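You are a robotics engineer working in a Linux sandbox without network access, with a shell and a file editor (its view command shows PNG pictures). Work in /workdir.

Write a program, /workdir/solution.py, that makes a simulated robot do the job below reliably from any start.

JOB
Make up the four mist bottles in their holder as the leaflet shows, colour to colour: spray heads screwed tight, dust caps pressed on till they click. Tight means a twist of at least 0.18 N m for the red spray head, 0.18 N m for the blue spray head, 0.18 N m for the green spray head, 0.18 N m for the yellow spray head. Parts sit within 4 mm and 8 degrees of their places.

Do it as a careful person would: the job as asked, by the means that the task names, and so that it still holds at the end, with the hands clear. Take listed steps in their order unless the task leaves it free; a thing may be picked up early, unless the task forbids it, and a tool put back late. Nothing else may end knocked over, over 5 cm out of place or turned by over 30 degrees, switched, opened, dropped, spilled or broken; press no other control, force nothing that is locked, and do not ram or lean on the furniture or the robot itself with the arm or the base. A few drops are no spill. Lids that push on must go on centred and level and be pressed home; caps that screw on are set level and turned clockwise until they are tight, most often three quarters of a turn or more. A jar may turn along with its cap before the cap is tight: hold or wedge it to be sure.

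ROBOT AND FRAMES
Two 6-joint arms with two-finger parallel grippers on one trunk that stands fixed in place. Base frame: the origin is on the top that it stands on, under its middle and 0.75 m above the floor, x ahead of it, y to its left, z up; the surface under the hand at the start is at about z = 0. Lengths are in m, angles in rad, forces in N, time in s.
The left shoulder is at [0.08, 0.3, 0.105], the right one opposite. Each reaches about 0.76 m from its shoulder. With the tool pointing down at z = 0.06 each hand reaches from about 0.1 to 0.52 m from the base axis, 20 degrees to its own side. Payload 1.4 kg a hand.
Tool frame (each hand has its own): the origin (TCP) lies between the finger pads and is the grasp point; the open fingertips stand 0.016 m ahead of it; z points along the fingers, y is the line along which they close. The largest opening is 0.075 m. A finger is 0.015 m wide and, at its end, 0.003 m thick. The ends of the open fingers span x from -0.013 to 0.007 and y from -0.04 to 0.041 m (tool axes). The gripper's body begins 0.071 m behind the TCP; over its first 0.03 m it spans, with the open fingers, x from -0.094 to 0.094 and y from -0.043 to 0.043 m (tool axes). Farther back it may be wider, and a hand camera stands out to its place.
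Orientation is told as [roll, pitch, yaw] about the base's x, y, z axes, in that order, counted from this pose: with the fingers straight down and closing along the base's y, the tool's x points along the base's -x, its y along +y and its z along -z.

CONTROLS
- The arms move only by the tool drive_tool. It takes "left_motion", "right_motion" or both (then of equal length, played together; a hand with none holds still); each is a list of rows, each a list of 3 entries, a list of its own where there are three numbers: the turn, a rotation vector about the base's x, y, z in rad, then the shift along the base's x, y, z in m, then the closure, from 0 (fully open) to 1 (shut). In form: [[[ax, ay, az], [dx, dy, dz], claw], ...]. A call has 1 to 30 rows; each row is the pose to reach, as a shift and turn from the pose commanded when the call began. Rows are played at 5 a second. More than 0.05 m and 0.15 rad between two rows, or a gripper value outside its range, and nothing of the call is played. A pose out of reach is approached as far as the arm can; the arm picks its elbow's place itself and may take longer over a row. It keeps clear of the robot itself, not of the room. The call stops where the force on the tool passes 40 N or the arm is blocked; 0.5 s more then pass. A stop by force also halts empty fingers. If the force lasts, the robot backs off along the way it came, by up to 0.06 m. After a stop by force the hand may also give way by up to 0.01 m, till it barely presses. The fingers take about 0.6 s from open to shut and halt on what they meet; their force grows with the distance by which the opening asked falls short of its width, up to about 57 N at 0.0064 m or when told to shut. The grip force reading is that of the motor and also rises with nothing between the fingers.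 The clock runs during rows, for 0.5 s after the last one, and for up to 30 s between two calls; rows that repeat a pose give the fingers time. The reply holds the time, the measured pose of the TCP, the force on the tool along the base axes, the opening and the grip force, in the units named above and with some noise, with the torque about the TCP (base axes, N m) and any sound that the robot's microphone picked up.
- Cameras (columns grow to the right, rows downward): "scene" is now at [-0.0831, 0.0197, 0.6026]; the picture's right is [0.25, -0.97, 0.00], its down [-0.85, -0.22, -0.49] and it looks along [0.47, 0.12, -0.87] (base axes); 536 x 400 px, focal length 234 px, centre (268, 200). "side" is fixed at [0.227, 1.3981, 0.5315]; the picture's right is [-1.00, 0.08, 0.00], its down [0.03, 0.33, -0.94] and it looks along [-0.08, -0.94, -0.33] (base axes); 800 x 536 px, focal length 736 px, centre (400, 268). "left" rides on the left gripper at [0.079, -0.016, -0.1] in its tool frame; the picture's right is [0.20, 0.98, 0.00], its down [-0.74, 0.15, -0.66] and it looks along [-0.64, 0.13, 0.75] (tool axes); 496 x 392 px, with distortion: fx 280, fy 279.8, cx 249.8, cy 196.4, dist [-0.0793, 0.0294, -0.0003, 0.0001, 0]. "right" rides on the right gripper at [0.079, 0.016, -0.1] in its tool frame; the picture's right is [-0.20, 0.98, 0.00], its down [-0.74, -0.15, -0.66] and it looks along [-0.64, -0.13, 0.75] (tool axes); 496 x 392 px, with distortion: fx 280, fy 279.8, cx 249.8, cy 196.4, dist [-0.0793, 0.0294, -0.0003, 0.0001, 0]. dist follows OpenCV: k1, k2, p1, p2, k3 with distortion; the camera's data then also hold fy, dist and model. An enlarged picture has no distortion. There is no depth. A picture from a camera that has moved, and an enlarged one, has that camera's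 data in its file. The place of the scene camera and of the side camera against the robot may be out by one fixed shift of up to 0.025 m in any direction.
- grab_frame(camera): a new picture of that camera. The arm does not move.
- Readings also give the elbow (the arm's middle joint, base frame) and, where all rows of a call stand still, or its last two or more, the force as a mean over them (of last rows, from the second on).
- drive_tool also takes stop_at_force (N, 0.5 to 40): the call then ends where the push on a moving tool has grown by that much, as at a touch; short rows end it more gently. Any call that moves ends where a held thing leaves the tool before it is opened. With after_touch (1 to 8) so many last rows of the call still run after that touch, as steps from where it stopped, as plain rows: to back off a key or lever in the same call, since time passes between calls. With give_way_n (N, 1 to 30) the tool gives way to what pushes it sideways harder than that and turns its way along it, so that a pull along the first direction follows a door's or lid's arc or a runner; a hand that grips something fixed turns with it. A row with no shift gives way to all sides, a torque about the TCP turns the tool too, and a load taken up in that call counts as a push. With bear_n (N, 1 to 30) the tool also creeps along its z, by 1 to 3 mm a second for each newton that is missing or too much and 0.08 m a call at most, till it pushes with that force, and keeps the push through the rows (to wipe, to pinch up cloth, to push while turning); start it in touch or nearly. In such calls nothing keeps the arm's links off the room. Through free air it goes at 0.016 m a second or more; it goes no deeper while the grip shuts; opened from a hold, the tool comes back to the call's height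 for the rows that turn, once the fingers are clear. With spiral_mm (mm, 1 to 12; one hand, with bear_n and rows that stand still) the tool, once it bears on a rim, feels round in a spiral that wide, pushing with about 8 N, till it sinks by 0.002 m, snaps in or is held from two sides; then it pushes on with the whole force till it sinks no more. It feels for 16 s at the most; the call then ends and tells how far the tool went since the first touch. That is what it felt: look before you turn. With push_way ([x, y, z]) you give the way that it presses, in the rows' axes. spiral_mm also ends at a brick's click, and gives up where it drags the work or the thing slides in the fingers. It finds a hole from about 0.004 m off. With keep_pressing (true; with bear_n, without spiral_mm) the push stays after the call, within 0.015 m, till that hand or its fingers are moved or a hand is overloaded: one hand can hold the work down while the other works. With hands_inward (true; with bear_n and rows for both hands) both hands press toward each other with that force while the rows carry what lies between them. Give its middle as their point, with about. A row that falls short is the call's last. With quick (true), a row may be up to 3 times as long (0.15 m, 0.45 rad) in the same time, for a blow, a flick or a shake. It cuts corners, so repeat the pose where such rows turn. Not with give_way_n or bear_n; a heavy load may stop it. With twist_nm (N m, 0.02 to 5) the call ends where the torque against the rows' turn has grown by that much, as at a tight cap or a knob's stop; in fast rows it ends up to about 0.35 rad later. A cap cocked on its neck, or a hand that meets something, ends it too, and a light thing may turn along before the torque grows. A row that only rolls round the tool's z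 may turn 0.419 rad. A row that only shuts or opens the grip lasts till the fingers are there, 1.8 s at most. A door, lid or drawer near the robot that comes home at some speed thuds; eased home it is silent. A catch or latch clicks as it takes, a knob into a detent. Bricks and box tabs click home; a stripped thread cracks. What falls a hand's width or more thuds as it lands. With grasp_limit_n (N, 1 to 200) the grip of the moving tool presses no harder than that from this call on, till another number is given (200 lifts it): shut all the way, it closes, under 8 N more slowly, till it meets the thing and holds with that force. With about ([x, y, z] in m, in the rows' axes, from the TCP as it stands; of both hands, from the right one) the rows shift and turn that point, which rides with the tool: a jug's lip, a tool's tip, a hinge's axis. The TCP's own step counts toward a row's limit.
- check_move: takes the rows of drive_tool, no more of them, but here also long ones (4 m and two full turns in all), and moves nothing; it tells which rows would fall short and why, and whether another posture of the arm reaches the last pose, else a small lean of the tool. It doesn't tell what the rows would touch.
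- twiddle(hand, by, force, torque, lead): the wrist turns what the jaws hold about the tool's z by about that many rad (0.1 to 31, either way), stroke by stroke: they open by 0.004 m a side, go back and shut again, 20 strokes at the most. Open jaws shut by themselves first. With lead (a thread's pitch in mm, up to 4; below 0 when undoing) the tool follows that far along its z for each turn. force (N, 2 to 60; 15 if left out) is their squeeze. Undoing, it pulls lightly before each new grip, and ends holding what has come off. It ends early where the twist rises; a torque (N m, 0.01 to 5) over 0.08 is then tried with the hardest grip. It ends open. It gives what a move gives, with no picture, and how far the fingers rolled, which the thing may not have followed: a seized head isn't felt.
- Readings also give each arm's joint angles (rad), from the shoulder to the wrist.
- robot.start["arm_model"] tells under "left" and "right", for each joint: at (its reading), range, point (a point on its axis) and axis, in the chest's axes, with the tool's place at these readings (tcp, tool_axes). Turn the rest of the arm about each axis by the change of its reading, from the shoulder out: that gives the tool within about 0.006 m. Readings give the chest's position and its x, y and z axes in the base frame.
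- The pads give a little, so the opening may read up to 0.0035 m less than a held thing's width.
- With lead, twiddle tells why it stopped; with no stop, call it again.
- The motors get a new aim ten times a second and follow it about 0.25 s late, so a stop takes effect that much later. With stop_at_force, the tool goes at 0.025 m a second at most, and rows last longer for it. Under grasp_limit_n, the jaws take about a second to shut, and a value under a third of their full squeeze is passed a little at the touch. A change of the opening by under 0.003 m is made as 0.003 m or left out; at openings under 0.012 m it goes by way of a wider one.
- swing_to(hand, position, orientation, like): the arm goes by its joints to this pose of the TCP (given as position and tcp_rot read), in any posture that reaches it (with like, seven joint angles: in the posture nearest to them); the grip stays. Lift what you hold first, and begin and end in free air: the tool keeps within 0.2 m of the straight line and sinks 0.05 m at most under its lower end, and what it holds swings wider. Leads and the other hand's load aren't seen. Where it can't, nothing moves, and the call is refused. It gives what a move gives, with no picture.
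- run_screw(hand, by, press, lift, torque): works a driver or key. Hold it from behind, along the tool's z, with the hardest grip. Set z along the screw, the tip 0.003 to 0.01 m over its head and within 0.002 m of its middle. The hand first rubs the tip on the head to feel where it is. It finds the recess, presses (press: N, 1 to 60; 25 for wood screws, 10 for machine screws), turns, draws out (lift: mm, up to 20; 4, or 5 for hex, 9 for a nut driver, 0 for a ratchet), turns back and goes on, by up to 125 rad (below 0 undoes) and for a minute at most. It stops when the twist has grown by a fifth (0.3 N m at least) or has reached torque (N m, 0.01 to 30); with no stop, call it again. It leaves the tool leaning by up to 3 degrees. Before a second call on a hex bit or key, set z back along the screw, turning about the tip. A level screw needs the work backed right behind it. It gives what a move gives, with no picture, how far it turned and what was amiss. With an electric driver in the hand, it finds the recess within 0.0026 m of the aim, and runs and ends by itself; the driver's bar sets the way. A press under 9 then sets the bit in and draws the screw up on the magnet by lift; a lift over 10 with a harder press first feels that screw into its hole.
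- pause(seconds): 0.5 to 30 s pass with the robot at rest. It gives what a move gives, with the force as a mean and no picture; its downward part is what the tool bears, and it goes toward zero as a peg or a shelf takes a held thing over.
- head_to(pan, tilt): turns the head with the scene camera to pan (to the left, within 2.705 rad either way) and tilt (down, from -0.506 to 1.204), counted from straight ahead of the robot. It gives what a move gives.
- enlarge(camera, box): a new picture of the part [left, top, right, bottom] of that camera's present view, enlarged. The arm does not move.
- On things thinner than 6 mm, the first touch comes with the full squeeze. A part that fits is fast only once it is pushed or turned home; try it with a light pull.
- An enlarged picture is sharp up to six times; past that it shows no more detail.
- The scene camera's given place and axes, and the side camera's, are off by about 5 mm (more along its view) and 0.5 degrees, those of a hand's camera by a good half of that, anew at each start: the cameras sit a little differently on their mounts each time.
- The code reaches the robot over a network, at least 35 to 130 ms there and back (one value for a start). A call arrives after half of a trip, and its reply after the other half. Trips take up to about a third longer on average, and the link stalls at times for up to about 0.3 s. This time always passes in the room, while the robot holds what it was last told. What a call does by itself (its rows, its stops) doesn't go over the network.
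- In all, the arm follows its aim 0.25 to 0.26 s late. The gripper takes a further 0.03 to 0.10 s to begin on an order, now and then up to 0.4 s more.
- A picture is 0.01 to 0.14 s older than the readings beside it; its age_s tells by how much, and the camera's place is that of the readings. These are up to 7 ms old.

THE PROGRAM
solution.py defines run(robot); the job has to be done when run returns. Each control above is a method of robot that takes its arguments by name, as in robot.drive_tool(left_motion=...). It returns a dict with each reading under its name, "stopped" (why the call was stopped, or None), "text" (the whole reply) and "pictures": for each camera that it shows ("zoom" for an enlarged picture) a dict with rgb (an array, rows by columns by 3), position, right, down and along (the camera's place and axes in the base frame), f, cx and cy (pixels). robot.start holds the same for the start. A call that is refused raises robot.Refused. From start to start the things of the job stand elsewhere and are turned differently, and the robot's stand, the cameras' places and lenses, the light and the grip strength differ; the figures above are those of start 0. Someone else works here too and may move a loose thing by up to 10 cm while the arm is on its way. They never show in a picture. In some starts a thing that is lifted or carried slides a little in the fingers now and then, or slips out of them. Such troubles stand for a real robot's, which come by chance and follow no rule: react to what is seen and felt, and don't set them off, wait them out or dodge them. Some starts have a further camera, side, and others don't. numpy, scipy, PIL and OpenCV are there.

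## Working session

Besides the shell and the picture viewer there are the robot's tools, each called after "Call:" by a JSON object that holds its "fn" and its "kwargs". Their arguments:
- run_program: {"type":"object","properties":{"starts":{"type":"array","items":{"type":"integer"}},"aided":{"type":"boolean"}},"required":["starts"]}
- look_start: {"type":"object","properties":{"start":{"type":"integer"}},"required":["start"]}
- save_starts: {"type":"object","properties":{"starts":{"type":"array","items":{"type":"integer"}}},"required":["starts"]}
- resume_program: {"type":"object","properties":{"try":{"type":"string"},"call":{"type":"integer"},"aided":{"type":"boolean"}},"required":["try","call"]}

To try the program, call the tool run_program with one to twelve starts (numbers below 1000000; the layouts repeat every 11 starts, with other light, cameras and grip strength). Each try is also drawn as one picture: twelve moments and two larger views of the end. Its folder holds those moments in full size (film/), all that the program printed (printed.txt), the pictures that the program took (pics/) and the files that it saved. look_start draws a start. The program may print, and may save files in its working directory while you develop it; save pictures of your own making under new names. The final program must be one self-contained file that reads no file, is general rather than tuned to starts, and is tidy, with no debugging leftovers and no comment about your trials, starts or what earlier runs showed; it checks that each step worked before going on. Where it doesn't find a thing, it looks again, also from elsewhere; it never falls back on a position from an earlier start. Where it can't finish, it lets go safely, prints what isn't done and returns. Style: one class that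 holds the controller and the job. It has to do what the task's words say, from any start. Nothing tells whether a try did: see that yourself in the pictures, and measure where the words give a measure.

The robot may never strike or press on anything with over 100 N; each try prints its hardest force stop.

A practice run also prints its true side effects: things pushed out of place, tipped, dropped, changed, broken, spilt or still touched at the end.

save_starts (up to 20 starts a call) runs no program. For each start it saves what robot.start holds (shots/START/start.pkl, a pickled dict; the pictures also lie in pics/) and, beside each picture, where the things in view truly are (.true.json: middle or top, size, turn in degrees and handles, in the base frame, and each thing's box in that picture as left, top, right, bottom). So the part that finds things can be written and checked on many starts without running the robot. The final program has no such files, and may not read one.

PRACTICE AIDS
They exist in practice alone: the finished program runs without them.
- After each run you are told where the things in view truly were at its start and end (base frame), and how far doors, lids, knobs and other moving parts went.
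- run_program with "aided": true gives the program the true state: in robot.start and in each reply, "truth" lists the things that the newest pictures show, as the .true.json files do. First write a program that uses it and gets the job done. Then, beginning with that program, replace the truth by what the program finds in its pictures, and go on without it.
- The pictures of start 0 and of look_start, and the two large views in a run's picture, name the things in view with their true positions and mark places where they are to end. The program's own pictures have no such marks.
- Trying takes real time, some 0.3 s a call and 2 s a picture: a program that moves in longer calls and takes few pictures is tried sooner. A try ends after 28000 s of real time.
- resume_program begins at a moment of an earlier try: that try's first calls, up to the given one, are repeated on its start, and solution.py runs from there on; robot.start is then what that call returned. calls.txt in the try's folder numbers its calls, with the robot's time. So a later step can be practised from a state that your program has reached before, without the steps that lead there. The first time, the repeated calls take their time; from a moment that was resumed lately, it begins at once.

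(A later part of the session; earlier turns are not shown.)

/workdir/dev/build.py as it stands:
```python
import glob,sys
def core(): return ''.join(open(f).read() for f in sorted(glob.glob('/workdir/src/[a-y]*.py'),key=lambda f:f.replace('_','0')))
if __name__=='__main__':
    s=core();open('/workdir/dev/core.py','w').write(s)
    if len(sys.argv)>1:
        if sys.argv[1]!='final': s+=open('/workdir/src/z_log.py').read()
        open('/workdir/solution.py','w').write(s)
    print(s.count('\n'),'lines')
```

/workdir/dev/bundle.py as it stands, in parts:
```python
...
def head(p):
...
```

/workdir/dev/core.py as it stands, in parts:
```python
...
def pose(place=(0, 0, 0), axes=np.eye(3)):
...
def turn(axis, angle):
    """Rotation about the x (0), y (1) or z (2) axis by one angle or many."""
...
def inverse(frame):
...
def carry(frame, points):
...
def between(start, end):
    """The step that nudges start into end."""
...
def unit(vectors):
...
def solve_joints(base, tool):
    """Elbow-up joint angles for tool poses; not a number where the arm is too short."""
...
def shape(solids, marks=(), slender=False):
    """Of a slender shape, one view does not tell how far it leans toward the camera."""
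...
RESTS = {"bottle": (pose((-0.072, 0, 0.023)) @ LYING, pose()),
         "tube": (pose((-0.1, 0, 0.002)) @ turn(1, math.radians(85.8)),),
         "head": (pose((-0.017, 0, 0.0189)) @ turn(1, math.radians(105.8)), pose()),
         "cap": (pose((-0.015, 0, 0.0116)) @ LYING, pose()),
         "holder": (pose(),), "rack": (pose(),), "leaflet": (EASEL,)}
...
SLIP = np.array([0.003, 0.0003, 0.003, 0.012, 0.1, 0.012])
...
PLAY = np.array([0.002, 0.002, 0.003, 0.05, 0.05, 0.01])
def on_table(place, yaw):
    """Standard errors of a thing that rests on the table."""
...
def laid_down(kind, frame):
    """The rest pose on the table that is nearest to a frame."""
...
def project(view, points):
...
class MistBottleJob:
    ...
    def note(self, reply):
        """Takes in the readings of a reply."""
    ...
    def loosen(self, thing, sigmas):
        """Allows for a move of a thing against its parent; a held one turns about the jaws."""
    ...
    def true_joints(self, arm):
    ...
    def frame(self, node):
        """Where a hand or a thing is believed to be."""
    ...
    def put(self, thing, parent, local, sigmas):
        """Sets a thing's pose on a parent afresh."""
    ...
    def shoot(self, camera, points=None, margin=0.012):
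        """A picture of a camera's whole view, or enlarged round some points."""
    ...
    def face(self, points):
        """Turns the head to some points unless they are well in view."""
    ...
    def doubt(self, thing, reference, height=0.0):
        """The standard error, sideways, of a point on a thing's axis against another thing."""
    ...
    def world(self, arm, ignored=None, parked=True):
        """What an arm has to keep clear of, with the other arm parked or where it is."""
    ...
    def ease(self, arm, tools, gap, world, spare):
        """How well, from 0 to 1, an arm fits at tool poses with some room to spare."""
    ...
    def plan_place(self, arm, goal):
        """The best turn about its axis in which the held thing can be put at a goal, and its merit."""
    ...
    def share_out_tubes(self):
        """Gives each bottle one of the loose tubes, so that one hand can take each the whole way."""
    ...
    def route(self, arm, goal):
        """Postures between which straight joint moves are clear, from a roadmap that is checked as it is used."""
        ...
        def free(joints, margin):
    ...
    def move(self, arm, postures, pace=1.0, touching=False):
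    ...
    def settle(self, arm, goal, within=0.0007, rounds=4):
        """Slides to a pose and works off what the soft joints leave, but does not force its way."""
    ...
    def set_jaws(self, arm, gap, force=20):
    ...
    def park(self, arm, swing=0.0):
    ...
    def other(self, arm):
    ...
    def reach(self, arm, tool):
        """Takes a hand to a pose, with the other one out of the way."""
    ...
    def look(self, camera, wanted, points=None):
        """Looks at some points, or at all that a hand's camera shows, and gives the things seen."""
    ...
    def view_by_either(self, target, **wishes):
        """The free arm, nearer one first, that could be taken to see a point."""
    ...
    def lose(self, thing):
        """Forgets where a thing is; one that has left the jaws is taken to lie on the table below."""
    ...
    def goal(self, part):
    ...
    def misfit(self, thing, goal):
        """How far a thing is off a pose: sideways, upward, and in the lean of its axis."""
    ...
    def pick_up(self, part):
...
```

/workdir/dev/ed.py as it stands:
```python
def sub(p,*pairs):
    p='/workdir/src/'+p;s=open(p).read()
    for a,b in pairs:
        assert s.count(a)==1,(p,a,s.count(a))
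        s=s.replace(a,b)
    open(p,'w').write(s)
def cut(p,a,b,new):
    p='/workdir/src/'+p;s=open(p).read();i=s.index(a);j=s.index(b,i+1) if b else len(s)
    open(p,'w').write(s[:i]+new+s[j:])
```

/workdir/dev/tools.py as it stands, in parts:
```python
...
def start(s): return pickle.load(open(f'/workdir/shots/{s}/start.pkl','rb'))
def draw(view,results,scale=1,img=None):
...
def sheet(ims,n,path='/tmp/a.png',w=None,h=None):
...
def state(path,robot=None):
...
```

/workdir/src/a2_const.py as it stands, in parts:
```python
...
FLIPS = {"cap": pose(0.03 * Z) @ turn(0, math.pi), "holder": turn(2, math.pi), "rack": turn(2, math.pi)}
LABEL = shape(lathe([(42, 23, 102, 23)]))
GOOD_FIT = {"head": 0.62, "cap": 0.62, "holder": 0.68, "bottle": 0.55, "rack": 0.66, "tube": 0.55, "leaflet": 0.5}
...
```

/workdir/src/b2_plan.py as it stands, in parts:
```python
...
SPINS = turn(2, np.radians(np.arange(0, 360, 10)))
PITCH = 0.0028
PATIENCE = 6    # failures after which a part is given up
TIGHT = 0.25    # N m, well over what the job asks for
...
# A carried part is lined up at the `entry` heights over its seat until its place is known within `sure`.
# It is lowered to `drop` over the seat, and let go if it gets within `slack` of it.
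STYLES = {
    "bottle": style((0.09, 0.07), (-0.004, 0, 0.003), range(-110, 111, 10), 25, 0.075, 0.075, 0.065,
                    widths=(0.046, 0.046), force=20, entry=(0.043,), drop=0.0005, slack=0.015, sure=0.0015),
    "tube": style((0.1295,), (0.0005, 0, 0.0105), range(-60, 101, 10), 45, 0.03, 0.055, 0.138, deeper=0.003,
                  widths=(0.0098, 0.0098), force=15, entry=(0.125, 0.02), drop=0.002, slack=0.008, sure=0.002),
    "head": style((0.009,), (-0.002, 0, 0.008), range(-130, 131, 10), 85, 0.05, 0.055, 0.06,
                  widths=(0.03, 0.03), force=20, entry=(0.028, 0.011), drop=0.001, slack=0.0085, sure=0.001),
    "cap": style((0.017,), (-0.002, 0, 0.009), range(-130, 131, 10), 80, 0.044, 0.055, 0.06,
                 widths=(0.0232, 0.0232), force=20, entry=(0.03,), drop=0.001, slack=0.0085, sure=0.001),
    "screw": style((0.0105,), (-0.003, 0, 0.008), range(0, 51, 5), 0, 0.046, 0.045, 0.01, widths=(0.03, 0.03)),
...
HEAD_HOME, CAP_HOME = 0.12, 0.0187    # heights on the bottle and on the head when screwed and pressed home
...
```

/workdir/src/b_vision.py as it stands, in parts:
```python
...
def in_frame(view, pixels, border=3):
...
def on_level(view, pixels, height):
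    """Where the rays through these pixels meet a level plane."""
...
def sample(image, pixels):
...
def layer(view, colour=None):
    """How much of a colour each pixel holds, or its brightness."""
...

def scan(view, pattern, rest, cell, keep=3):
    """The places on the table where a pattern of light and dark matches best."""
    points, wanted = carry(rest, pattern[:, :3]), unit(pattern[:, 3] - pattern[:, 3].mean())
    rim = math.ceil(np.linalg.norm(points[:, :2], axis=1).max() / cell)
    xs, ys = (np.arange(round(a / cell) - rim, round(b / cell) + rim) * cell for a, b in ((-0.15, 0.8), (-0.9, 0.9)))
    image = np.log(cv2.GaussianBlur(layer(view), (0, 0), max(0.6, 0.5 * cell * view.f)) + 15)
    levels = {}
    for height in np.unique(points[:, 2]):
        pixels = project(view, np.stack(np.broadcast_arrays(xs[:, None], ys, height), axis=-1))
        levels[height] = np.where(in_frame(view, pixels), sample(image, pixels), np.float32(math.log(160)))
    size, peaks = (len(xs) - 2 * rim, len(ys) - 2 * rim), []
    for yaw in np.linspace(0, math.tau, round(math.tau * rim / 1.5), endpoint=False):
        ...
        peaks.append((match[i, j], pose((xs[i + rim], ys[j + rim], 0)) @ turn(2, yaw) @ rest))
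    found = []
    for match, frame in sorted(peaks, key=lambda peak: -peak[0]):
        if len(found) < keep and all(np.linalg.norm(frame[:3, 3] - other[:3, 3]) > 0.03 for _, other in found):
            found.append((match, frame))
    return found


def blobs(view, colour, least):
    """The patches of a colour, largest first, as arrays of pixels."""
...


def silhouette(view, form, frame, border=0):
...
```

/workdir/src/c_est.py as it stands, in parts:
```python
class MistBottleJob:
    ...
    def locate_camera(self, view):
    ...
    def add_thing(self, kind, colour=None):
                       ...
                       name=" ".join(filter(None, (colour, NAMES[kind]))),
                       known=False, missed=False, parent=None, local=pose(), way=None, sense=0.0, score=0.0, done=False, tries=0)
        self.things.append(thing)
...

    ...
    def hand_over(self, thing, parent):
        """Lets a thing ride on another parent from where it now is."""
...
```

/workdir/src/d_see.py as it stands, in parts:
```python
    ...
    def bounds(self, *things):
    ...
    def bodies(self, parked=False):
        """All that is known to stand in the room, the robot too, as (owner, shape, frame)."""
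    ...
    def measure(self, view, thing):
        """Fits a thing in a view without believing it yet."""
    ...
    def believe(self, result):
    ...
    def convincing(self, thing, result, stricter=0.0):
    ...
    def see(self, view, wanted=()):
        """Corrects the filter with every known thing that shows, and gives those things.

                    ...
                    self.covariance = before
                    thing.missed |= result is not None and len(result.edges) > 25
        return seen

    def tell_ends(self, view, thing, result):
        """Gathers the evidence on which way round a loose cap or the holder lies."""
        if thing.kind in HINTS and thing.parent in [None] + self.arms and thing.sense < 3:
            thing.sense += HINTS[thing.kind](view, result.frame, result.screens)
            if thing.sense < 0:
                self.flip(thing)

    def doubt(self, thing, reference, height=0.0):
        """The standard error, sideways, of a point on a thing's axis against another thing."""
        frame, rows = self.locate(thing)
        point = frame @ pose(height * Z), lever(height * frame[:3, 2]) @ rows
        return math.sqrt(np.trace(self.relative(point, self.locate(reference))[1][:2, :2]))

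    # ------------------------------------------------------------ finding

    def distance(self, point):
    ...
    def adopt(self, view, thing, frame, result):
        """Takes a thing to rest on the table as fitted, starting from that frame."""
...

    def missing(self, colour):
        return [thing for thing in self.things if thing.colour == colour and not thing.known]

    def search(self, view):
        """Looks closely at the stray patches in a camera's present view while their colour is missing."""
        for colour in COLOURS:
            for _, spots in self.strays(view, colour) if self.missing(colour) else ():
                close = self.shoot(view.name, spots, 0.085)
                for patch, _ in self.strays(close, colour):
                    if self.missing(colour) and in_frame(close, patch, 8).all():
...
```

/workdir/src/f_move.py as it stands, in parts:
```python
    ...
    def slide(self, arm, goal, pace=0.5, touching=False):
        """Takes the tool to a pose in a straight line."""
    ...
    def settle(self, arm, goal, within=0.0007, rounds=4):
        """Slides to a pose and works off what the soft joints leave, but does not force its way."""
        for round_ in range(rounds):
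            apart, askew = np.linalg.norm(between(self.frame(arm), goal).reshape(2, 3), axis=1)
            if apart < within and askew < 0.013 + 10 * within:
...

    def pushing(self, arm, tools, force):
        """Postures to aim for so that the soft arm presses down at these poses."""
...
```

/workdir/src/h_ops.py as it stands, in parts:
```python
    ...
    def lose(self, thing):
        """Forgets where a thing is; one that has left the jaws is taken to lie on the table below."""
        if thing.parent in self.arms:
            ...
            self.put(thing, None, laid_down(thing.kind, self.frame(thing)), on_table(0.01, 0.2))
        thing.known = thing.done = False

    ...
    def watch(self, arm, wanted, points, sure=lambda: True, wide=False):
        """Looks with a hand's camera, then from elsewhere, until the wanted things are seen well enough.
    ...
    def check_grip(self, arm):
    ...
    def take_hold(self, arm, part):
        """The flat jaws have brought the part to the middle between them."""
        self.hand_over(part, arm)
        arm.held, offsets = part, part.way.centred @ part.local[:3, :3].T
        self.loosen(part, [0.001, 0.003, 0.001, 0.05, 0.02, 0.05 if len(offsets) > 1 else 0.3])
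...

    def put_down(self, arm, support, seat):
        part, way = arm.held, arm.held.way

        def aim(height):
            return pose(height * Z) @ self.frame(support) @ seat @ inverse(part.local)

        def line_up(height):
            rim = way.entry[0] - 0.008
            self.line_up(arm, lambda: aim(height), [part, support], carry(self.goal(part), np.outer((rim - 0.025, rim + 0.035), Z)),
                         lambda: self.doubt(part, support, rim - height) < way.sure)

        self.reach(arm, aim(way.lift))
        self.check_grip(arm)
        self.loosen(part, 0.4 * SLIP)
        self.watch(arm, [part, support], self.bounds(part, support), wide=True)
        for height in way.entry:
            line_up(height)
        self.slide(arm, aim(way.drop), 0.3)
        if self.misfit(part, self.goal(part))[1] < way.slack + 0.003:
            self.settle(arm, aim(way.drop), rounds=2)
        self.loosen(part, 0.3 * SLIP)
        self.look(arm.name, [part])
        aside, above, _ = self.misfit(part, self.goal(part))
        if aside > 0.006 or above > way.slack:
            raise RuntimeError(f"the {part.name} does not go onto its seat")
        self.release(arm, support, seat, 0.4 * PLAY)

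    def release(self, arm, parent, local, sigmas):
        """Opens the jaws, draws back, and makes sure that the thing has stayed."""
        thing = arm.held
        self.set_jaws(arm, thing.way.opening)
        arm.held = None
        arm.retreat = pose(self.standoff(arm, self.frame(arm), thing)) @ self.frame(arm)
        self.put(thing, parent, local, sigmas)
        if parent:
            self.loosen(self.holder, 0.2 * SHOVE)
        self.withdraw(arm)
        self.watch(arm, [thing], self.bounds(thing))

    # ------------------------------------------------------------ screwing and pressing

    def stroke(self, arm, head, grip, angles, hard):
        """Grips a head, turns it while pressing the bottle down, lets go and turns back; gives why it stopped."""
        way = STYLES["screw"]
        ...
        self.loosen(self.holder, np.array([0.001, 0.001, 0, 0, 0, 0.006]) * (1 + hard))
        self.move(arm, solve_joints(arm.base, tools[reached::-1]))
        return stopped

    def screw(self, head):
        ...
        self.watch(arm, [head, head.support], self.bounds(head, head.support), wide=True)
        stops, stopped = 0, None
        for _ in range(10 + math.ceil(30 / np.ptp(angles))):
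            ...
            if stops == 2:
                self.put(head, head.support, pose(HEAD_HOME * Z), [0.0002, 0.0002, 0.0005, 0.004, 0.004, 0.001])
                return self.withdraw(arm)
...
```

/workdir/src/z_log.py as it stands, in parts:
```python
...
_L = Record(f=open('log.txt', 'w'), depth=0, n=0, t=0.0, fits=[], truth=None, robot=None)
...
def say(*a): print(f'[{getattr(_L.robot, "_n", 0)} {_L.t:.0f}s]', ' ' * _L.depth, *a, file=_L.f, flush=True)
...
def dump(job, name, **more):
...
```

```bash
cd /workdir/dev; cp -r ../src src_bak4; cat > e1.py <<'EOF'
from ed import *
sub('a2_const.py',('''LABEL = shape(''','''COCKED = turn(2, np.arange(10) * math.tau / 10) @ pose((0.0013, 0, 0.006)) @ turn(1, 0.58)    # a head tipped on its neck
LABEL = shape('''))
sub('d_see.py',('''                    thing.missed |= result is not None and len(result.edges) > 25
        return seen
''','''                    thing.missed |= result is not None and len(result.edges) > 25
        return seen + [head for head in wanted if head.kind == "head" and head.missed and head not in seen
                       and head.parent is head.support and not head.done and self.see_cocked(view, head)]

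    def see_cocked(self, view, head):
        """Tells whether a head shows in one of the poses that it can take on its bottle's neck."""
        before, tries, sigmas = (head.local, self.covariance.copy()), [], [0.0015] * 3 + [0.1, 0.1, 0.01]
        for local in [head.seat, *(head.seat @ COCKED)]:
            self.put(head, head.parent, local, sigmas)
            tries.append((self.measure(view, head), local))
        tries = [(result, local) for result, local in tries if self.convincing(head, result, 0.1)]
        if not tries:
            head.local, self.covariance = before
            return False
        result, head.local = max(tries, key=lambda each: each[0].quality * each[0].good.sum() ** 0.2)
        self.believe(result)
        return True
'''))
cut('f_move.py','''        for round_ in range(rounds):
            apart, askew''','''    def pushing''','''        before = np.zeros(3)
        for round_ in range(rounds):
            shift, spin = between(self.frame(arm), goal).reshape(2, 3)
            if np.linalg.norm(shift) < within and np.linalg.norm(spin) < 0.013 + 10 * within:
                break
            if round_ > 1 and shift @ unit(before) > max(0.005, 0.7 * np.linalg.norm(before)):
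                raise RuntimeError(f"the {arm.name} hand is blocked")
            self.slide(arm, goal, 0.4)
            before = shift

''')
EOF
python e1.py; python build.py; cat > t20.py <<'EOF'
from tools import *
import sys
ims=[]
for f in sorted(glob.glob('/workdir/runs/032_start*/ck/miss*.pkl')):
    job=state(f);v=job.view
    v.arm=next((a for a in job.arms if a.name==v.name),None)
    for h in job.heads:
        if h.known and h.parent is h.support and not h.done:
            h.missed=False
            t0=time.time();s=job.see(v,[h])
            a=job.misfit(h,job.goal(h))
            r=job.measure(v,h)
            print(f.split('/')[3],f.split('/')[-1],v.name,h.name,'seen' if h in s else '-',h.missed,f'{a[0]*1e3:.1f} {a[1]*1e3:.1f} {math.degrees(a[2]):.0f}',r and round(r.quality,2),f'{time.time()-t0:.1f}s')
            if r and h.missed:
                im=draw(v,[(f.split('/')[3][-2:]+f.split('/')[-1][4:-4],r)]);c=project(v,job.bounds(h)).mean(0).astype(int);c=np.clip(c,(110,100),np.array(im.shape[1::-1])-(110,100))
                ims.append(im[c[1]-100:c[1]+100,c[0]-110:c[0]+110])
sheet(ims,6)
EOF
export PYTHONPATH=$PYTHONPATH:/workdir/dev:/workdir; python t20.py
```

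```text
1997 lines
032_start66 miss1059.pkl right yellow spray head seen True 13.3 2.2 32 0.9 0.5s
032_start67 miss1275.pkl left yellow spray head seen True 12.8 2.0 33 0.87 0.5s
032_start67 miss1276.pkl scene yellow spray head seen True 13.0 1.8 33 0.9 0.5s
032_start67 miss1278.pkl right yellow spray head seen True 13.4 2.0 34 0.88 0.5s
032_start67 miss769.pkl right blue spray head seen True 6.7 4.2 19 0.86 0.5s
032_start70 miss529.pkl left red spray head seen True 12.6 1.6 34 0.85 0.5s
032_start70 miss530.pkl scene red spray head - True 0.0 0.0 0 0.0 0.3s
032_start72 miss1169.pkl scene green spray head seen True 13.0 2.4 32 0.92 0.6s
032_start72 miss1300.pkl scene green spray head seen True 13.0 2.5 32 0.92 0.4s
032_start72 miss917.pkl right green spray head seen True 12.2 2.0 32 0.89 0.5s
032_start72 miss962.pkl right green spray head seen True 14.5 1.9 34 0.88 0.5s
032_start72 miss963.pkl scene green spray head seen True 13.9 2.2 34 0.92 0.7s
032_start72 miss965.pkl left green spray head seen True 13.3 2.2 33 0.9 0.8s
032_start73 miss1062.pkl scene blue spray head seen True 13.6 1.9 35 0.93 0.6s
032_start73 miss1198.pkl scene blue spray head seen True 13.7 1.8 35 0.95 0.6s
032_start73 miss640.pkl left blue spray head seen True 13.3 1.8 33 0.83 0.8s
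032_start73 miss641.pkl scene blue spray head seen True 13.9 1.2 36 0.95 0.5s
032_start73 miss643.pkl right blue spray head seen True 13.7 1.3 35 0.84 0.7s
```

View /tmp/a.png

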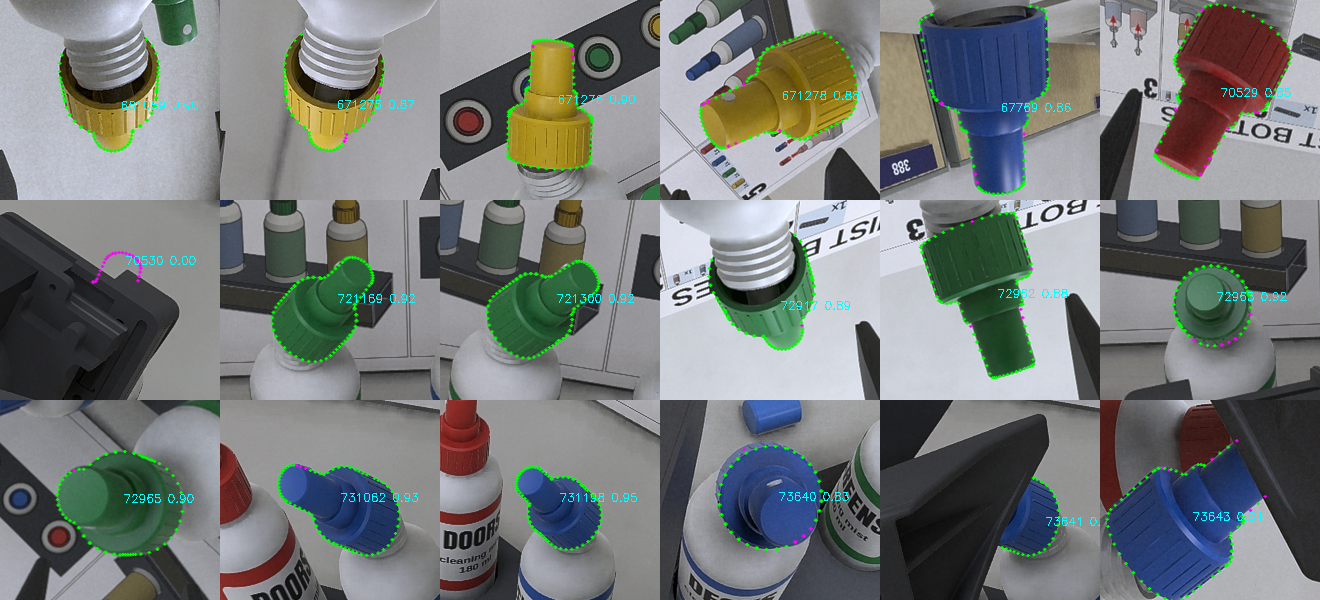

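```bash
cd /workdir/dev; cat > e2.py <<'EOF'
from ed import *
cut('h_ops.py','''    def put_down(self''','''    def release(self''','''    def put_down(self, arm, support, seat):
        """Lowers the held part onto its seat; where it catches on the rim, it is twisted, then lifted and tried again."""
        part, way = arm.held, arm.held.way
        rim = way.entry[0] - 0.008

        def aim(height, angle=0.0):
            return pose(height * Z) @ self.frame(support) @ seat @ turn(2, angle) @ inverse(part.local)

        def line_up(height):
            opening = carry(self.goal(part), np.outer((rim - 0.025, rim + 0.035), Z))
            self.line_up(arm, lambda: aim(height), [part, support], opening,
                         lambda: self.doubt(part, support, rim - height) < way.sure)

        def is_within(height):
            self.loosen(part, 0.3 * SLIP)
            self.look(arm.name, [part])
            aside, above, _ = self.misfit(part, self.goal(part))
            return aside < 0.006 and above < height

        self.reach(arm, aim(way.lift))
        self.check_grip(arm)
        self.loosen(part, 0.4 * SLIP)
        self.watch(arm, [part, support], self.bounds(part, support), wide=True)
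        for height in way.entry[:-1]:
            line_up(height)
        for attempt in range(4):
            if attempt:
                self.slide(arm, aim(way.entry[-1] + 0.004), touching=True)
                self.check_grip(arm)
            line_up(way.entry[-1])
            self.slide(arm, aim(way.drop), 0.3)
            if self.misfit(part, self.goal(part))[1] < way.slack + 0.003:
                self.settle(arm, aim(way.drop), rounds=2)
            if is_within(way.snug):
                break
            if self.twist(arm, np.array([aim(way.drop, angle) for angle in WIGGLE])) and is_within(way.snug):
                break
        else:
            if not is_within(way.slack):
                raise RuntimeError(f"the {part.name} does not go onto its seat")
        self.release(arm, support, seat, 0.4 * PLAY)

    def twist(self, arm, tools):
        """Wiggles a part that rests close over its seat through those tool poses that are free."""
        part = arm.held
        tools = tools[self.ease(arm, tools, arm.gap, self.world(arm), 0.001) > 0]
        if len(tools) < 3 or self.misfit(part, self.goal(part))[1] > part.way.slack + 0.002:
            return False
        self.move(arm, solve_joints(arm.base, tools), 0.4, touching=True)
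        return True

''')
sub('b2_plan.py',
("entry=(0.043,), drop=0.0005, slack=0.015,","entry=(0.043,), drop=0.0005, snug=0.015, slack=0.015,"),
("drop=0.002, slack=0.008,","drop=0.002, snug=0.008, slack=0.008,"),
("entry=(0.028, 0.011), drop=0.001, slack=0.0085,","entry=(0.028, 0.011), drop=0.001, snug=0.0045, slack=0.0085,"),
("entry=(0.03,), drop=0.001, slack=0.0085,","entry=(0.03,), drop=0.001, snug=0.0085, slack=0.0085,"),
("# It is lowered to `drop` over the seat, and let go if it gets within `slack` of it.","# It is lowered to `drop` over the seat and let go once it is within `snug`, in the end within `slack`."),
("PITCH = 0.0028\n","WIGGLE = (0.1, 0.2, 0.1, 0, -0.1, -0.2, -0.1, 0)\nPITCH = 0.0028\n"))
sub('h_ops.py',
('lets go and turns back; gives why it stopped."""','lets go and turns back.\n\n        Gives why the turn was stopped, if it was, and the angle that it reached.\n        """'),
('''reached::-1]))
        return stopped
''','''reached::-1]))
        return stopped, angles[0] - angles[reached]
'''))
cut('h_ops.py','''        stops, stopped = 0, None''','''                self.put(head, head.support, pose(HEAD_HOME''','''        stops, stopped, turned = 0, None, 0.0
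        for _ in range(10 + math.ceil(30 / np.ptp(angles))):
            hard = bool(stopped) or head.local[2, 3] < HEAD_HOME + 0.0005 or turned > 19
            stopped, angle = self.stroke(arm, head, grip, angles[:10] if hard else angles, hard)
            tight = bool(hard and stopped and "torque" in stopped and head.local[2, 3] < HEAD_HOME + 0.004)
            stops, turned = stops + tight, turned + angle
            if tight and stops > 1 and angle < 0.6:
''')
EOF
python e2.py; python build.py; grep -h -A1 "TQ" ../runs/032_start66/log.txt | grep -v '^--' | sed -n 1,40p | cut -c1-170; cat tq2.py
```

```text
2026 lines
[468 642s]       TQ [-0.05, 0.02, 0.02] F [-0.4, 0.2, -0.5] z 129.5 [(18.0, 0, 0.073), (127.0, 0, 0.156)]
[468 642s]     set_jaws left 0.046
[479 660s]       TQ [-0.03, 0.11, 0.01] F [3.4, 1.2, 1.8] z 129.0 [(13.0, 0, 0.073), (7.0, 0, 0.156)]
[479 660s]     set_jaws left 0.046
[487 677s]       TQ [-0.02, 0.04, -0.02] F [-0.7, -0.6, -0.1] z 128.1 [(10.0, 0, 0.073), (-113.0, 0, 0.155)]
[487 677s]     set_jaws left 0.046
[498 696s]       TQ [0.02, 0.05, 0.05] F [0.0, -0.3, -0.1] z 127.1 [(6.0, 0, 0.073), (127.0, 0, 0.154)]
[498 696s]     set_jaws left 0.046
[509 715s]       TQ [-0.04, 0.05, 0.03] F [-0.4, -0.5, 0.4] z 126.3 [(4.0, 0, 0.073), (7.0, 0, 0.153)]
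[509 715s]     set_jaws left 0.046
[520 734s]       TQ [0.01, 0.05, -0.01] F [0.3, 0.4, 0.2] z 125.3 [(1.0, 0, 0.073), (-113.0, 0, 0.152)]
[520 734s]     set_jaws left 0.046
[528 752s]       TQ [-0.01, 0.01, 0.04] F [-0.1, -0.1, -0.2] z 124.2 [(-3.0, 0, 0.073), (128.0, 0, 0.151)]
[528 752s]     set_jaws left 0.046
[543 774s]       TQ [0.0, 0.05, -0.01] F [0.9, -1.3, -0.2] z 123.3 [(-13.0, 0, 0.073), (6.0, 0, 0.15)]
[543 774s]     set_jaws left 0.046
[551 791s]       TQ [-0.04, 0.02, 0.02] F [-2.3, -0.7, 1.1] z 122.4 [(-16.0, 0, 0.073), (-114.0, 0, 0.149)]
[551 791s]     set_jaws left 0.046
[559 809s]       TQ [0.01, 0.03, 0.03] F [-1.1, -0.5, -0.7] z 121.9 [(-20.0, 0, 0.073), (126.0, 0, 0.148)]
[559 809s]     set_jaws left 0.046
[572 828s]       TQ [-0.03, -0.03, 0.02] F [-1.0, -0.3, -0.4] z 121.2 [(-33.0, 0, 0.073), (6.0, 0, 0.147)]
[572 828s]     set_jaws left 0.046
[582 839s]       TQ [-0.08, -0.05, -0.03] F [-0.5, -0.4, 0.9] z 121.7 [(-54.0, 0, 0.073), (-19.0, 0, 0.147)]
[582 839s]     set_jaws left 0.046
[591 850s]       TQ [-0.02, -0.01, -0.03] F [-2.2, 0.0, 1.1] z 121.9 [(-59.0, 0, 0.073), (-23.0, 0, 0.147)]
[591 850s]     set_jaws left 0.046
[667 964s]       TQ [0.08, 0.01, 0.08] F [-0.5, -0.9, 0.2] z 129.2 [(-79.0, 0, 0.073), (106.0, 0, 0.156)]
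[667 964s]     set_jaws left 0.046
[680 985s]       TQ [0.0, 0.01, 0.02] F [0.9, 0.1, -0.1] z 128.6 [(-84.0, 0, 0.073), (-4.0, 0, 0.156)]
[680 985s]     set_jaws left 0.046
[692 1005s]       TQ [-0.01, 0.03, 0.02] F [-1.9, 0.4, 0.6] z 127.7 [(-89.0, 0, 0.073), (-114.0, 0, 0.155)]
[692 1005s]     set_jaws left 0.046
[705 1026s]       TQ [-0.03, 0.03, 0.02] F [0.5, 0.2, 0.3] z 126.8 [(-95.0, 0, 0.073), (135.0, 0, 0.154)]
[705 1026s]     set_jaws left 0.046
[714 1044s]       TQ [0.02, 0.02, 0.0] F [0.8, -0.3, 1.0] z 125.9 [(-97.0, 0, 0.073), (26.0, 0, 0.153)]
[714 1044s]     set_jaws left 0.046
[726 1065s]       TQ [0.07, 0.09, -0.02] F [2.2, -2.0, 1.5] z 125.0 [(-99.0, 0, 0.073), (-83.0, 0, 0.152)]
[726 1065s]     set_jaws left 0.046
[735 1082s]       TQ [0.01, 0.04, 0.02] F [-1.0, -0.8, 0.7] z 124.1 [(-102.0, 0, 0.073), (169.0, 0, 0.151)]
[735 1082s]     set_jaws left 0.046
import sys,glob,re,json,numpy as np
for d in sorted(glob.glob(f'/workdir/runs/{sys.argv[1]}')):
    L=open(d+'/log.txt',errors='ignore').read().split('\n');rows={}
    for i,l in enumerate(L):
        if re.search(r'\]\s+screw ',l): row=rows.setdefault(l.split('screw')[1].split()[0],[])
        if 'TQ' in l:
            tr=eval(re.search(r'z [\d.]+ (\[.*\])',l)[1])
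            if len(tr)==2: row.append(tr[1][0]-tr[0][0])
    out=[]
    for c,r in rows.items():
        for f in sorted(glob.glob(d+'/pics/*.true.json'),key=lambda f:-int(f.split('/')[-1].split('_')[0]))[:60]:
            J=json.load(open(f));J=J if isinstance(J,list) else J.get('things',J)
            y=[t['yaw'] for t in J if t['name'] in (c+' mist bottle',c+' spray head')]
            if len(y)==2: r.append(y[1]-y[0]);break
        s=(-np.diff(r)+20)%360-20;out.append(f'{c[0]} {s.sum():.0f} ({",".join(f"{x:.0f}" for x in s[-3:])})')
    print(d[-8:],*out)
```

```bash
cd /workdir/dev; cat > x4.py <<'EOF'
import pickle
job.share_out_tubes()
for k in range(3):
    tube=job.stacks[k][1]
    job.pick_up(tube)
    arm=tube.parent
    if arm not in job.arms: continue
    spin,merit=job.plan_place(arm,job.goal(tube))
    G=pose(tube.way.lift*Z)@job.goal(tube)@spin@inverse(tube.local)
    q=solve_joints(arm.base,G);route=job.route(arm,q)
    share=(0.35,0.65,0.9)[k]
    job.move(arm,[route[0]*share+(1-share)*job.true_joints(arm)])
    job.set_jaws(arm,0.03);job.note(robot.pause(seconds=1.5));arm.retreat=None
    job.lose(tube);say('LOST',job.frame(tube)[:3,3]);job.park(arm)
dump(job,'dropped')
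for k in range(3):
    p=job.frame(job.stacks[k][1])[:3,3]
    job.face(p[None]);v=job.shoot('scene',p[None],0.2);dump(job,f'v{k}s',view=Record(**dict(v.__dict__,layers={},rgb=v.rgb.astype(np.float16))),truth=_L.truth)
    arm=job.view_by_either(p,ranges=(0.26,0.34))
    if arm:
        v=job.shoot(arm.name);dump(job,f'v{k}h',view=Record(**dict(v.__dict__,layers={},rgb=v.rgb.astype(np.float16))),truth=_L.truth);job.park(arm)
EOF
echo '{"do":"/workdir/dev/x4.py","resume":"/workdir/runs/032_start72/ck/t241.pkl"}' > opts.json; python build.py dev; for s in 66 67 68 69 70 71 73; do grep -m1 "attend dip" ../runs/032_start$s/log.txt; done
```

```text
2202 lines
[205 306s]  attend dip tube
[258 407s]  attend dip tube
[231 340s]  attend dip tube
[241 361s]  attend dip tube
[208 298s]  attend dip tube
[239 356s]  attend dip tube
[195 284s]  attend dip tube
```

Call:
{"fn": "resume_program", "kwargs": {"try": "032_start72", "call": 240, "aided": true}}

```text
start 72: the program ran to its end; ended at 475 s after 84 calls; force stops 0; side effects: none; picture: runs/043_start72/film.png
truly, at the start (base frame, m): bottle holder middle [0.361, 0.022, 0.02], turned 97.0 degrees; red mist bottle middle [0.223, 0.397, 0.068], turned -138.0 degrees; dip tube middle [0.381, -0.288, 0.077], turned -98.0 degrees; blue mist bottle middle [0.135, 0.037, 0.068], turned -118.0 degrees; dip tube middle [0.375, -0.336, 0.077], turned -98.0 degrees; green mist bottle middle [0.355, 0.25, 0.068], turned 53.0 degrees; dip tube middle [0.369, -0.383, 0.077], turned -98.0 degrees; yellow mist bottle middle [0.2, 0.125, 0.068], turned 179.0 degrees; dip tube middle [0.362, -0.431, 0.077], turned -98.0 degrees; red spray head middle [0.26, -0.172, 0.013], turned -180.0 degrees; red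 dust cap middle [0.293, -0.411, 0.012], turned 136.0 degrees; blue spray head middle [0.154, -0.226, 0.013], turned -77.0 degrees; blue dust cap middle [0.092, -0.033, 0.012], turned 102.0 degrees; green spray head middle [0.346, -0.216, 0.013], turned 35.0 degrees; yellow spray head middle [0.486, -0.251, 0.013], turned -119.0 degrees; yellow dust cap middle [0.215, -0.089, 0.012], turned 19.0 degrees
truly, at the end (base frame, m): bottle holder middle [0.361, 0.022, 0.02], turned 97.0 degrees; red mist bottle middle [0.375, -0.091, 0.073], turned 120.0 degrees; dip tube middle [0.441, -0.244, 0.007], turned 57.0 degrees; blue mist bottle middle [0.365, -0.016, 0.073], turned -96.0 degrees; dip tube middle [0.364, -0.249, 0.007], turned -83.0 degrees; green mist bottle middle [0.356, 0.06, 0.073], turned 19.0 degrees; dip tube middle [0.413, 0.074, 0.007], turned -11.0 degrees; yellow mist bottle middle [0.347, 0.135, 0.073], turned -174.0 degrees; dip tube middle [0.362, -0.431, 0.077], turned -98.0 degrees; red spray head middle [0.26, -0.172, 0.013], turned -180.0 degrees; red dust cap middle [0.293, -0.411, 0.012], turned 136.0 degrees; blue spray head middle [0.154, -0.226, 0.013], turned -77.0 degrees; blue dust cap middle [0.092, -0.033, 0.012], turned 102.0 degrees; green spray head middle [0.346, -0.216, 0.013], turned 35.0 degrees; yellow spray head middle [0.489, -0.245, 0.013], turned -120.0 degrees; yellow dust cap middle [0.215, -0.089, 0.012], turned 19.0 degrees
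```

```bash
cd /workdir/dev; grep LOST ../runs/043_start72/log.txt; python ov.py 3 043_start72:$(ls ../runs/043_start72/ov | tail -6 | head -1 | cut -c1-4)-9999 2>&1 | tail -1; ls ../runs/043_start72/ck; cat ov.py; grep -h "dip tube" ../runs/043_start72/pics/*true.json | tail -1 | cut -c1-600
```

```text
[27 385s]  LOST [ 0.3 -0.2  0. ]
[48 416s]  LOST [ 0.5 -0.2  0. ]
[68 444s]  LOST [ 0.3 -0.   0. ]
dropped.pkl
end.pkl
last.pkl
v0h.pkl
v0s.pkl
v1h.pkl
v1s.pkl
v2h.pkl
v2s.pkl
import sys,glob,cv2,numpy as np
def go(specs,n=4,w=420):
    ims=[]
    for sp in specs:
        run,ids=sp.split(':');d=sorted(glob.glob(f'/workdir/runs/{run}' if '_' in run else f'/workdir/runs/*_start{run}'))[-1]
        for i in ids.split(','):
            a,_,b=i.partition('-')
            for k in range(int(a),int(b or a)+1):
                im=cv2.imread(f'{d}/ov/{k:04d}.jpg') if glob.glob(f'{d}/ov/{k:04d}.jpg') else None
                if im is not None: ims.append(cv2.resize(im,(w,int(w*.77)),interpolation=cv2.INTER_AREA))
    n=min(n,len(ims))
    while len(ims)%n:ims.append(ims[0]*0)
    cv2.imwrite('/tmp/a.png',np.vstack([np.hstack(ims[k:k+n]) for k in range(0,len(ims),n)]))
a=sys.argv[1:];n=4;w=420
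if a[0].isdigit(): n=int(a.pop(0));w=520 if n<=3 else 420 if n==4 else 330
go(a,n,w)grep: ../runs/043_start72/pics/*true.json: No such file or directory
```

View /tmp/a.png

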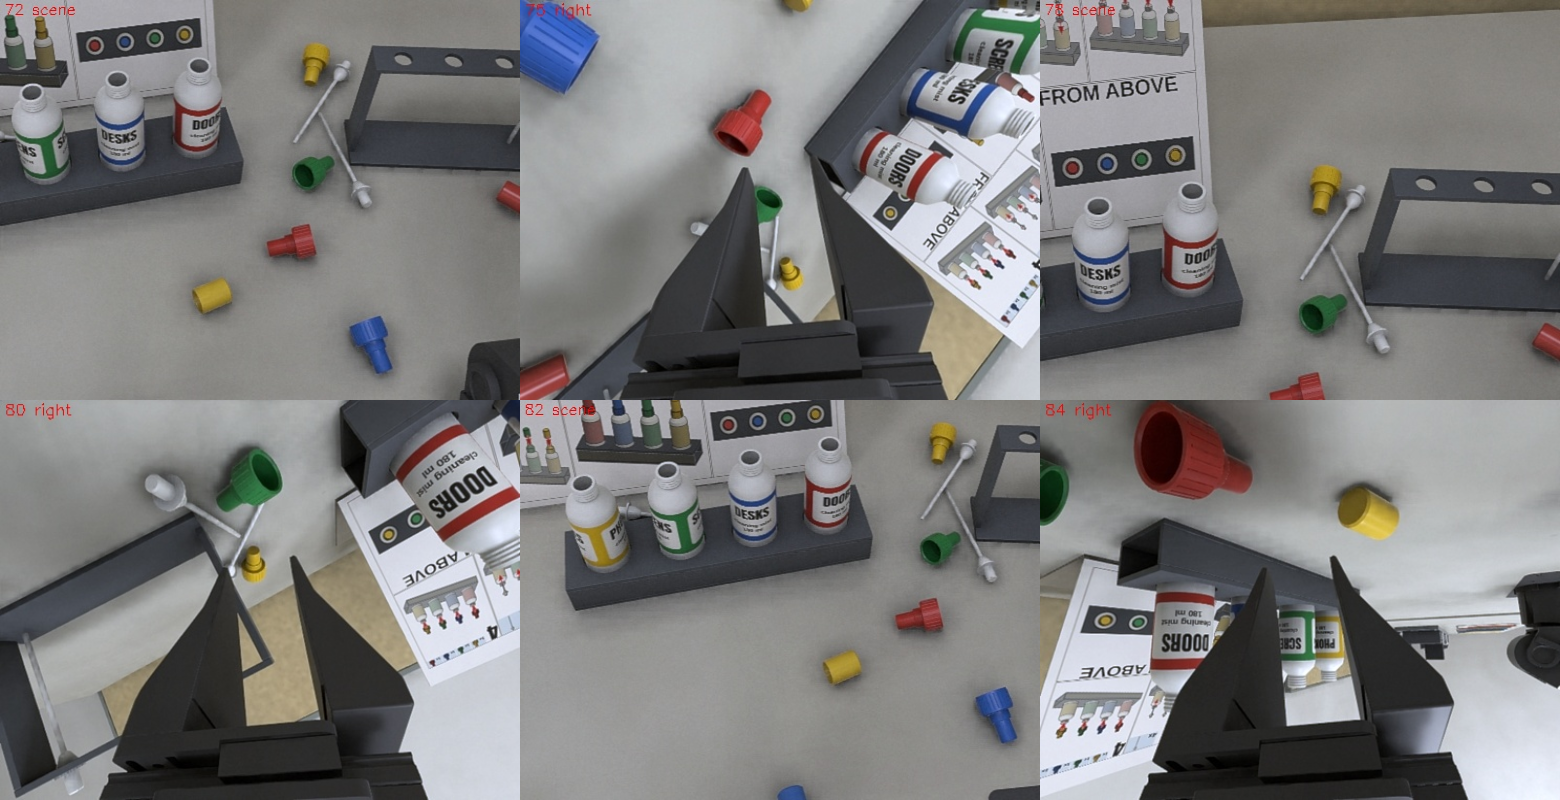

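```bash
cd /workdir/dev; export PYTHONPATH=$PYTHONPATH:/workdir/dev:/workdir; python -c "
from tools import *
ims=[cv2.resize(start(s)['pictures']['scene']['rgb'],(268,200),interpolation=cv2.INTER_AREA) for s in range(24)]
sheet(ims,6)"
```

```text
(no output)
```

View /tmp/a.png

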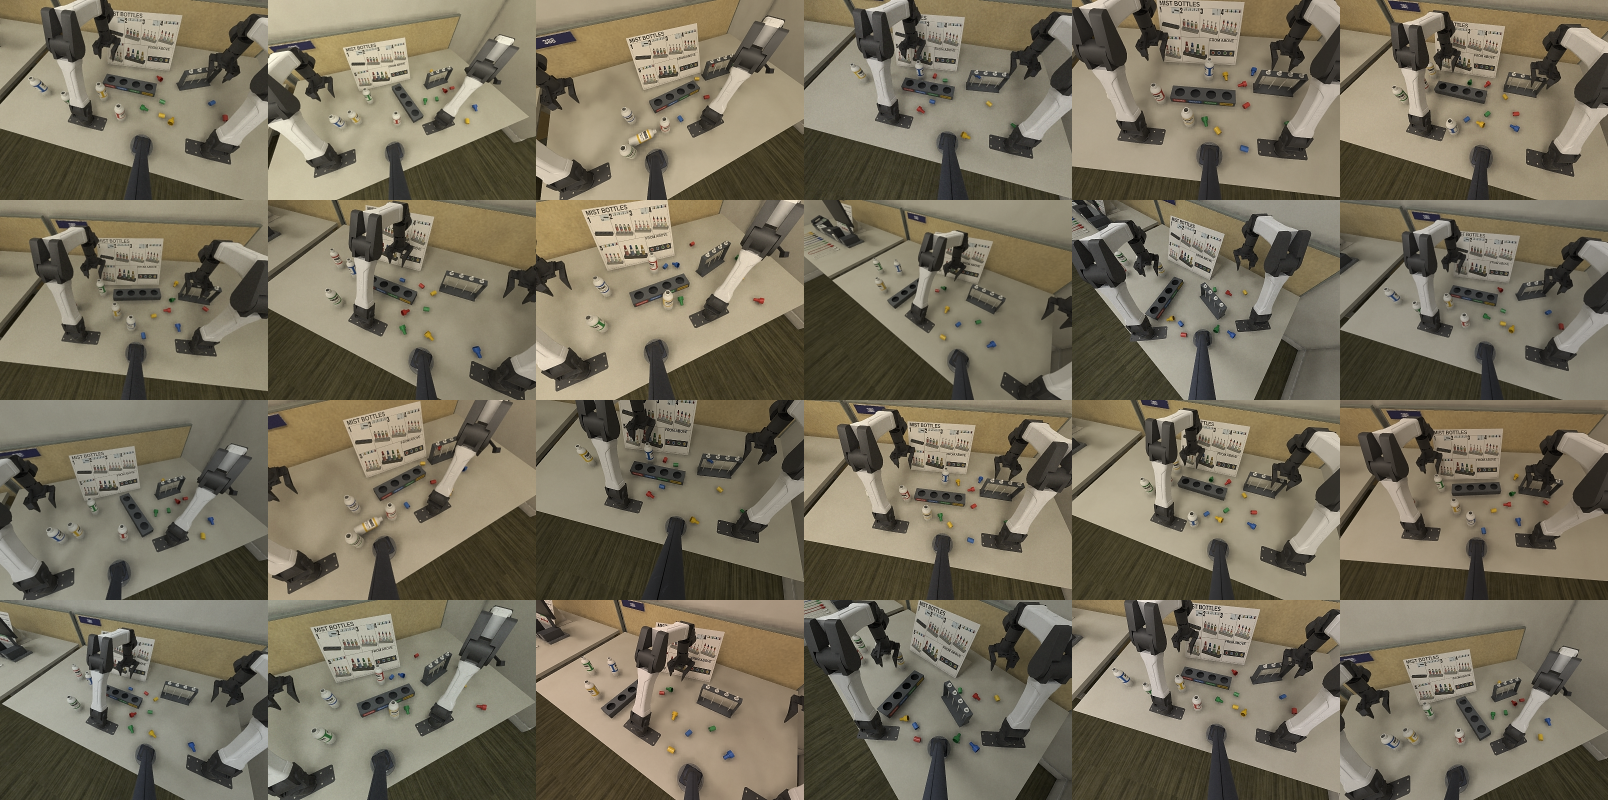

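```bash
cd /workdir/dev; export PYTHONPATH=$PYTHONPATH:/workdir/dev:/workdir; cat > e3.py <<'EOF'
from ed import *
sub('b_vision.py',('''def blobs(''','''def streaks(view, covered, keep=3, cell=0.0015):
    """Frames on the table with their x along the clearest thin bright lines, outside some covered pixels."""
    image = np.where(covered, np.nan, np.log(cv2.GaussianBlur(layer(view), (0, 0), 0.7) + 15))
    steps = np.arange(-170, 171) * cell
    grid = np.stack(np.broadcast_arrays(steps[:, None], steps, 0.005), axis=-1)
    peaks = []
    for frame in pose(on_level(view, np.array(image.shape[::-1]) / 2, 0)[0]) @ turn(2, np.arange(0, math.pi, 0.05)):
        pixels = project(view, carry(frame, grid))
        top = np.where(in_frame(view, pixels), sample(image, pixels), np.nan)
        ridge = top - np.maximum(np.roll(top, 3, axis=1), np.roll(top, -3, axis=1))
        score = cv2.blur(np.nan_to_num(ridge).clip(-0.12, 0.12), (1, 70))
        i, j = np.unravel_index(score.argmax(), score.shape)
        peaks += [(score[i, j], frame @ pose((steps[i], steps[j], 0)))] * int(score[i, j] > 0.03)
    return [frame for _, frame in best_apart(peaks, keep)]


def blobs('''),
('''    found = []
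    for match, frame in sorted(peaks, key=lambda peak: -peak[0]):
        if len(found) < keep and all(np.linalg.norm(frame[:3, 3] - other[:3, 3]) > 0.03 for _, other in found):
            found.append((match, frame))
    return found
''','''    return best_apart(peaks, keep)
'''),
('''def scan(view''','''def best_apart(peaks, keep):
    """The best of some pairs (score, frame) that are not at the same place."""
    found = []
    for score, frame in sorted(peaks, key=lambda peak: -peak[0]):
        if len(found) < keep and all(np.linalg.norm(frame[:3, 3] - other[:3, 3]) > 0.03 for _, other in found):
            found.append((score, frame))
    return found


def scan(view'''))
sub('d_see.py',('''    def missing(self''','''    def search_tube(self, view, tube):
        """Tries a tube, either way round, on the thin bright lines that show on the open table."""
        view.pose = self.locate_camera(view)[0]
        covered = np.any([silhouette(view, form, frame, 2) for _, form, frame in self.bodies()], axis=0)
        for line in streaks(view, covered):
            close, tries = self.shoot(view.name, line[None, :3, 3], 0.1), []
            for yaw, shift in itertools.product((0, math.pi), (0.015, 0.03, 0.045, 0.06)):
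                self.put(tube, None, line @ turn(2, yaw) @ pose(shift * X) @ RESTS["tube"][0], on_table(0.004, 0.04))
                tries.append((self.measure(close, tube), tube.local))
            tries = [(result, frame) for result, frame in tries if self.convincing(tube, result, 0.1)]
            if tries:
                result, frame = max(tries, key=lambda each: each[0].good.sum())
                return self.adopt(close, tube, frame, result)
        tube.known = False
        return None

    def missing(self'''),
('''while their colour is missing."""
''','''while their colour is missing."""
        for tube in self.tubes:
            if not tube.known:
                self.search_tube(view, tube)
'''))
cut('h_ops.py','''        """Forgets where a thing is;''','''        thing.known = thing.done = False''','''        """Forgets where a thing is; one that has left the jaws is taken to have fallen straight down."""
        if thing.parent in self.arms:
            thing.parent.held = None
            landings = [(parent, local) for parent, local in ((thing.support, thing.seat), thing.origin)
                        if parent and self.misfit(thing, self.frame(parent) @ local)[0] < 0.008]
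            if landings:
                self.put(thing, *landings[0], PLAY)
            else:
                self.put(thing, None, laid_down(thing.kind, self.frame(thing)), on_table(0.01, 0.2))
''')
sub('h_ops.py',('''        self.hand_over(part, arm)
''','''        part.origin = part.parent, part.local
        self.hand_over(part, arm)
'''))
sub('c_est.py',('''known=False, missed=False, parent=None, local=pose(), way=None, sense=0.0, score=0.0, done=False, tries=0)''',
'''known=False, missed=False, parent=None, local=pose(), origin=None, way=None,
                       sense=0.0, score=0.0, done=False, tries=0)'''))
EOF
python e3.py; python build.py; cat > t21.py <<'EOF'
from tools import *
import sys
ims=[]
for f in sorted(glob.glob(f'/workdir/runs/{sys.argv[1]}/ck/v*.pkl')):
    job=state(f);v=job.view
    v.arm=next((a for a in job.arms if a.name==v.name),None)
    job.shoot=lambda *a,**k:v
    res=[];m=job.measure
    def meas(view,t):
        r=m(view,t)
        if r: print('   ',f'{r.quality:.2f}/{r.good.sum():.0f}/{r.surprise:.0f}',end='')
        return r
    for t in job.tubes:
        if not t.known:
            t0=time.time();job.measure=meas;job.search_tube(v,t);job.measure=m;print()
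            if t.known:
                c=job.frame(t)@[0,0,.066,1];e=min((c[:3]-x['centre'] for x in job.truth if 'tube' in x['name']),key=np.linalg.norm)
                print(f[-7:],c[:3],'err',e*1e3,f'{time.time()-t0:.1f}s');res.append(('t',job.measure(v,t)))
            else: print(f[-7:],'none');break
    ims.append(draw(v,res))
sheet(ims,3)
EOF
python t21.py 043_start72
```

```text
2073 lines
    0.50/53/1    0.44/50/1    0.69/69/9    0.72/62/6    0.66/49/3    0.85/77/8    0.95/82/2    0.94/79/4
v0h.pkl [ 0.449 -0.246  0.007] err [ 7.746 -1.715 -0.24 ] 0.6s

v0h.pkl none
    0.59/73/1    0.65/82/1    0.61/76/1    0.62/78/0    0.55/71/4    0.88/109/9    0.89/110/7    0.89/110/26
v0s.pkl [ 0.441 -0.244  0.007] err [ 0.493 -0.462 -0.194] 0.6s
    0.46/63/2    0.57/79/2    0.60/82/1    0.62/84/1    0.56/73/2    0.86/111/5    0.87/112/6    0.62/84/10
v0s.pkl [ 0.365 -0.25   0.007] err [ 0.853 -0.708 -0.116] 0.6s

v0s.pkl none

v1h.pkl none
    0.53/67/1    0.59/74/1    0.54/69/11    0.58/73/3    0.61/78/5    0.90/110/9    0.89/110/4    0.89/110/20
v1s.pkl [ 0.442 -0.245  0.007] err [ 0.721 -0.634 -0.152] 0.6s
    0.46/63/4    0.57/78/4    0.59/81/6    0.58/78/4    0.48/63/1    0.85/109/7    0.85/112/4    0.59/80/7
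v1s.pkl [ 0.365 -0.25   0.007] err [ 0.967 -0.638 -0.12 ] 0.6s

v1s.pkl none

v2h.pkl none
    0.45/56/2    0.62/78/4    0.65/82/3    0.60/74/2    0.89/109/6    0.89/109/7    0.89/110/30    0.40/50/4
v2s.pkl [ 0.442 -0.245  0.007] err [ 0.71  -0.53  -0.156] 0.6s
    0.51/71/3    0.65/89/1    0.63/87/6    0.63/86/2    0.50/65/1    0.88/113/7    0.86/112/4    0.59/79/13
v2s.pkl [ 0.365 -0.25   0.007] err [ 1.166 -0.787 -0.122] 0.6s

v2s.pkl none
```

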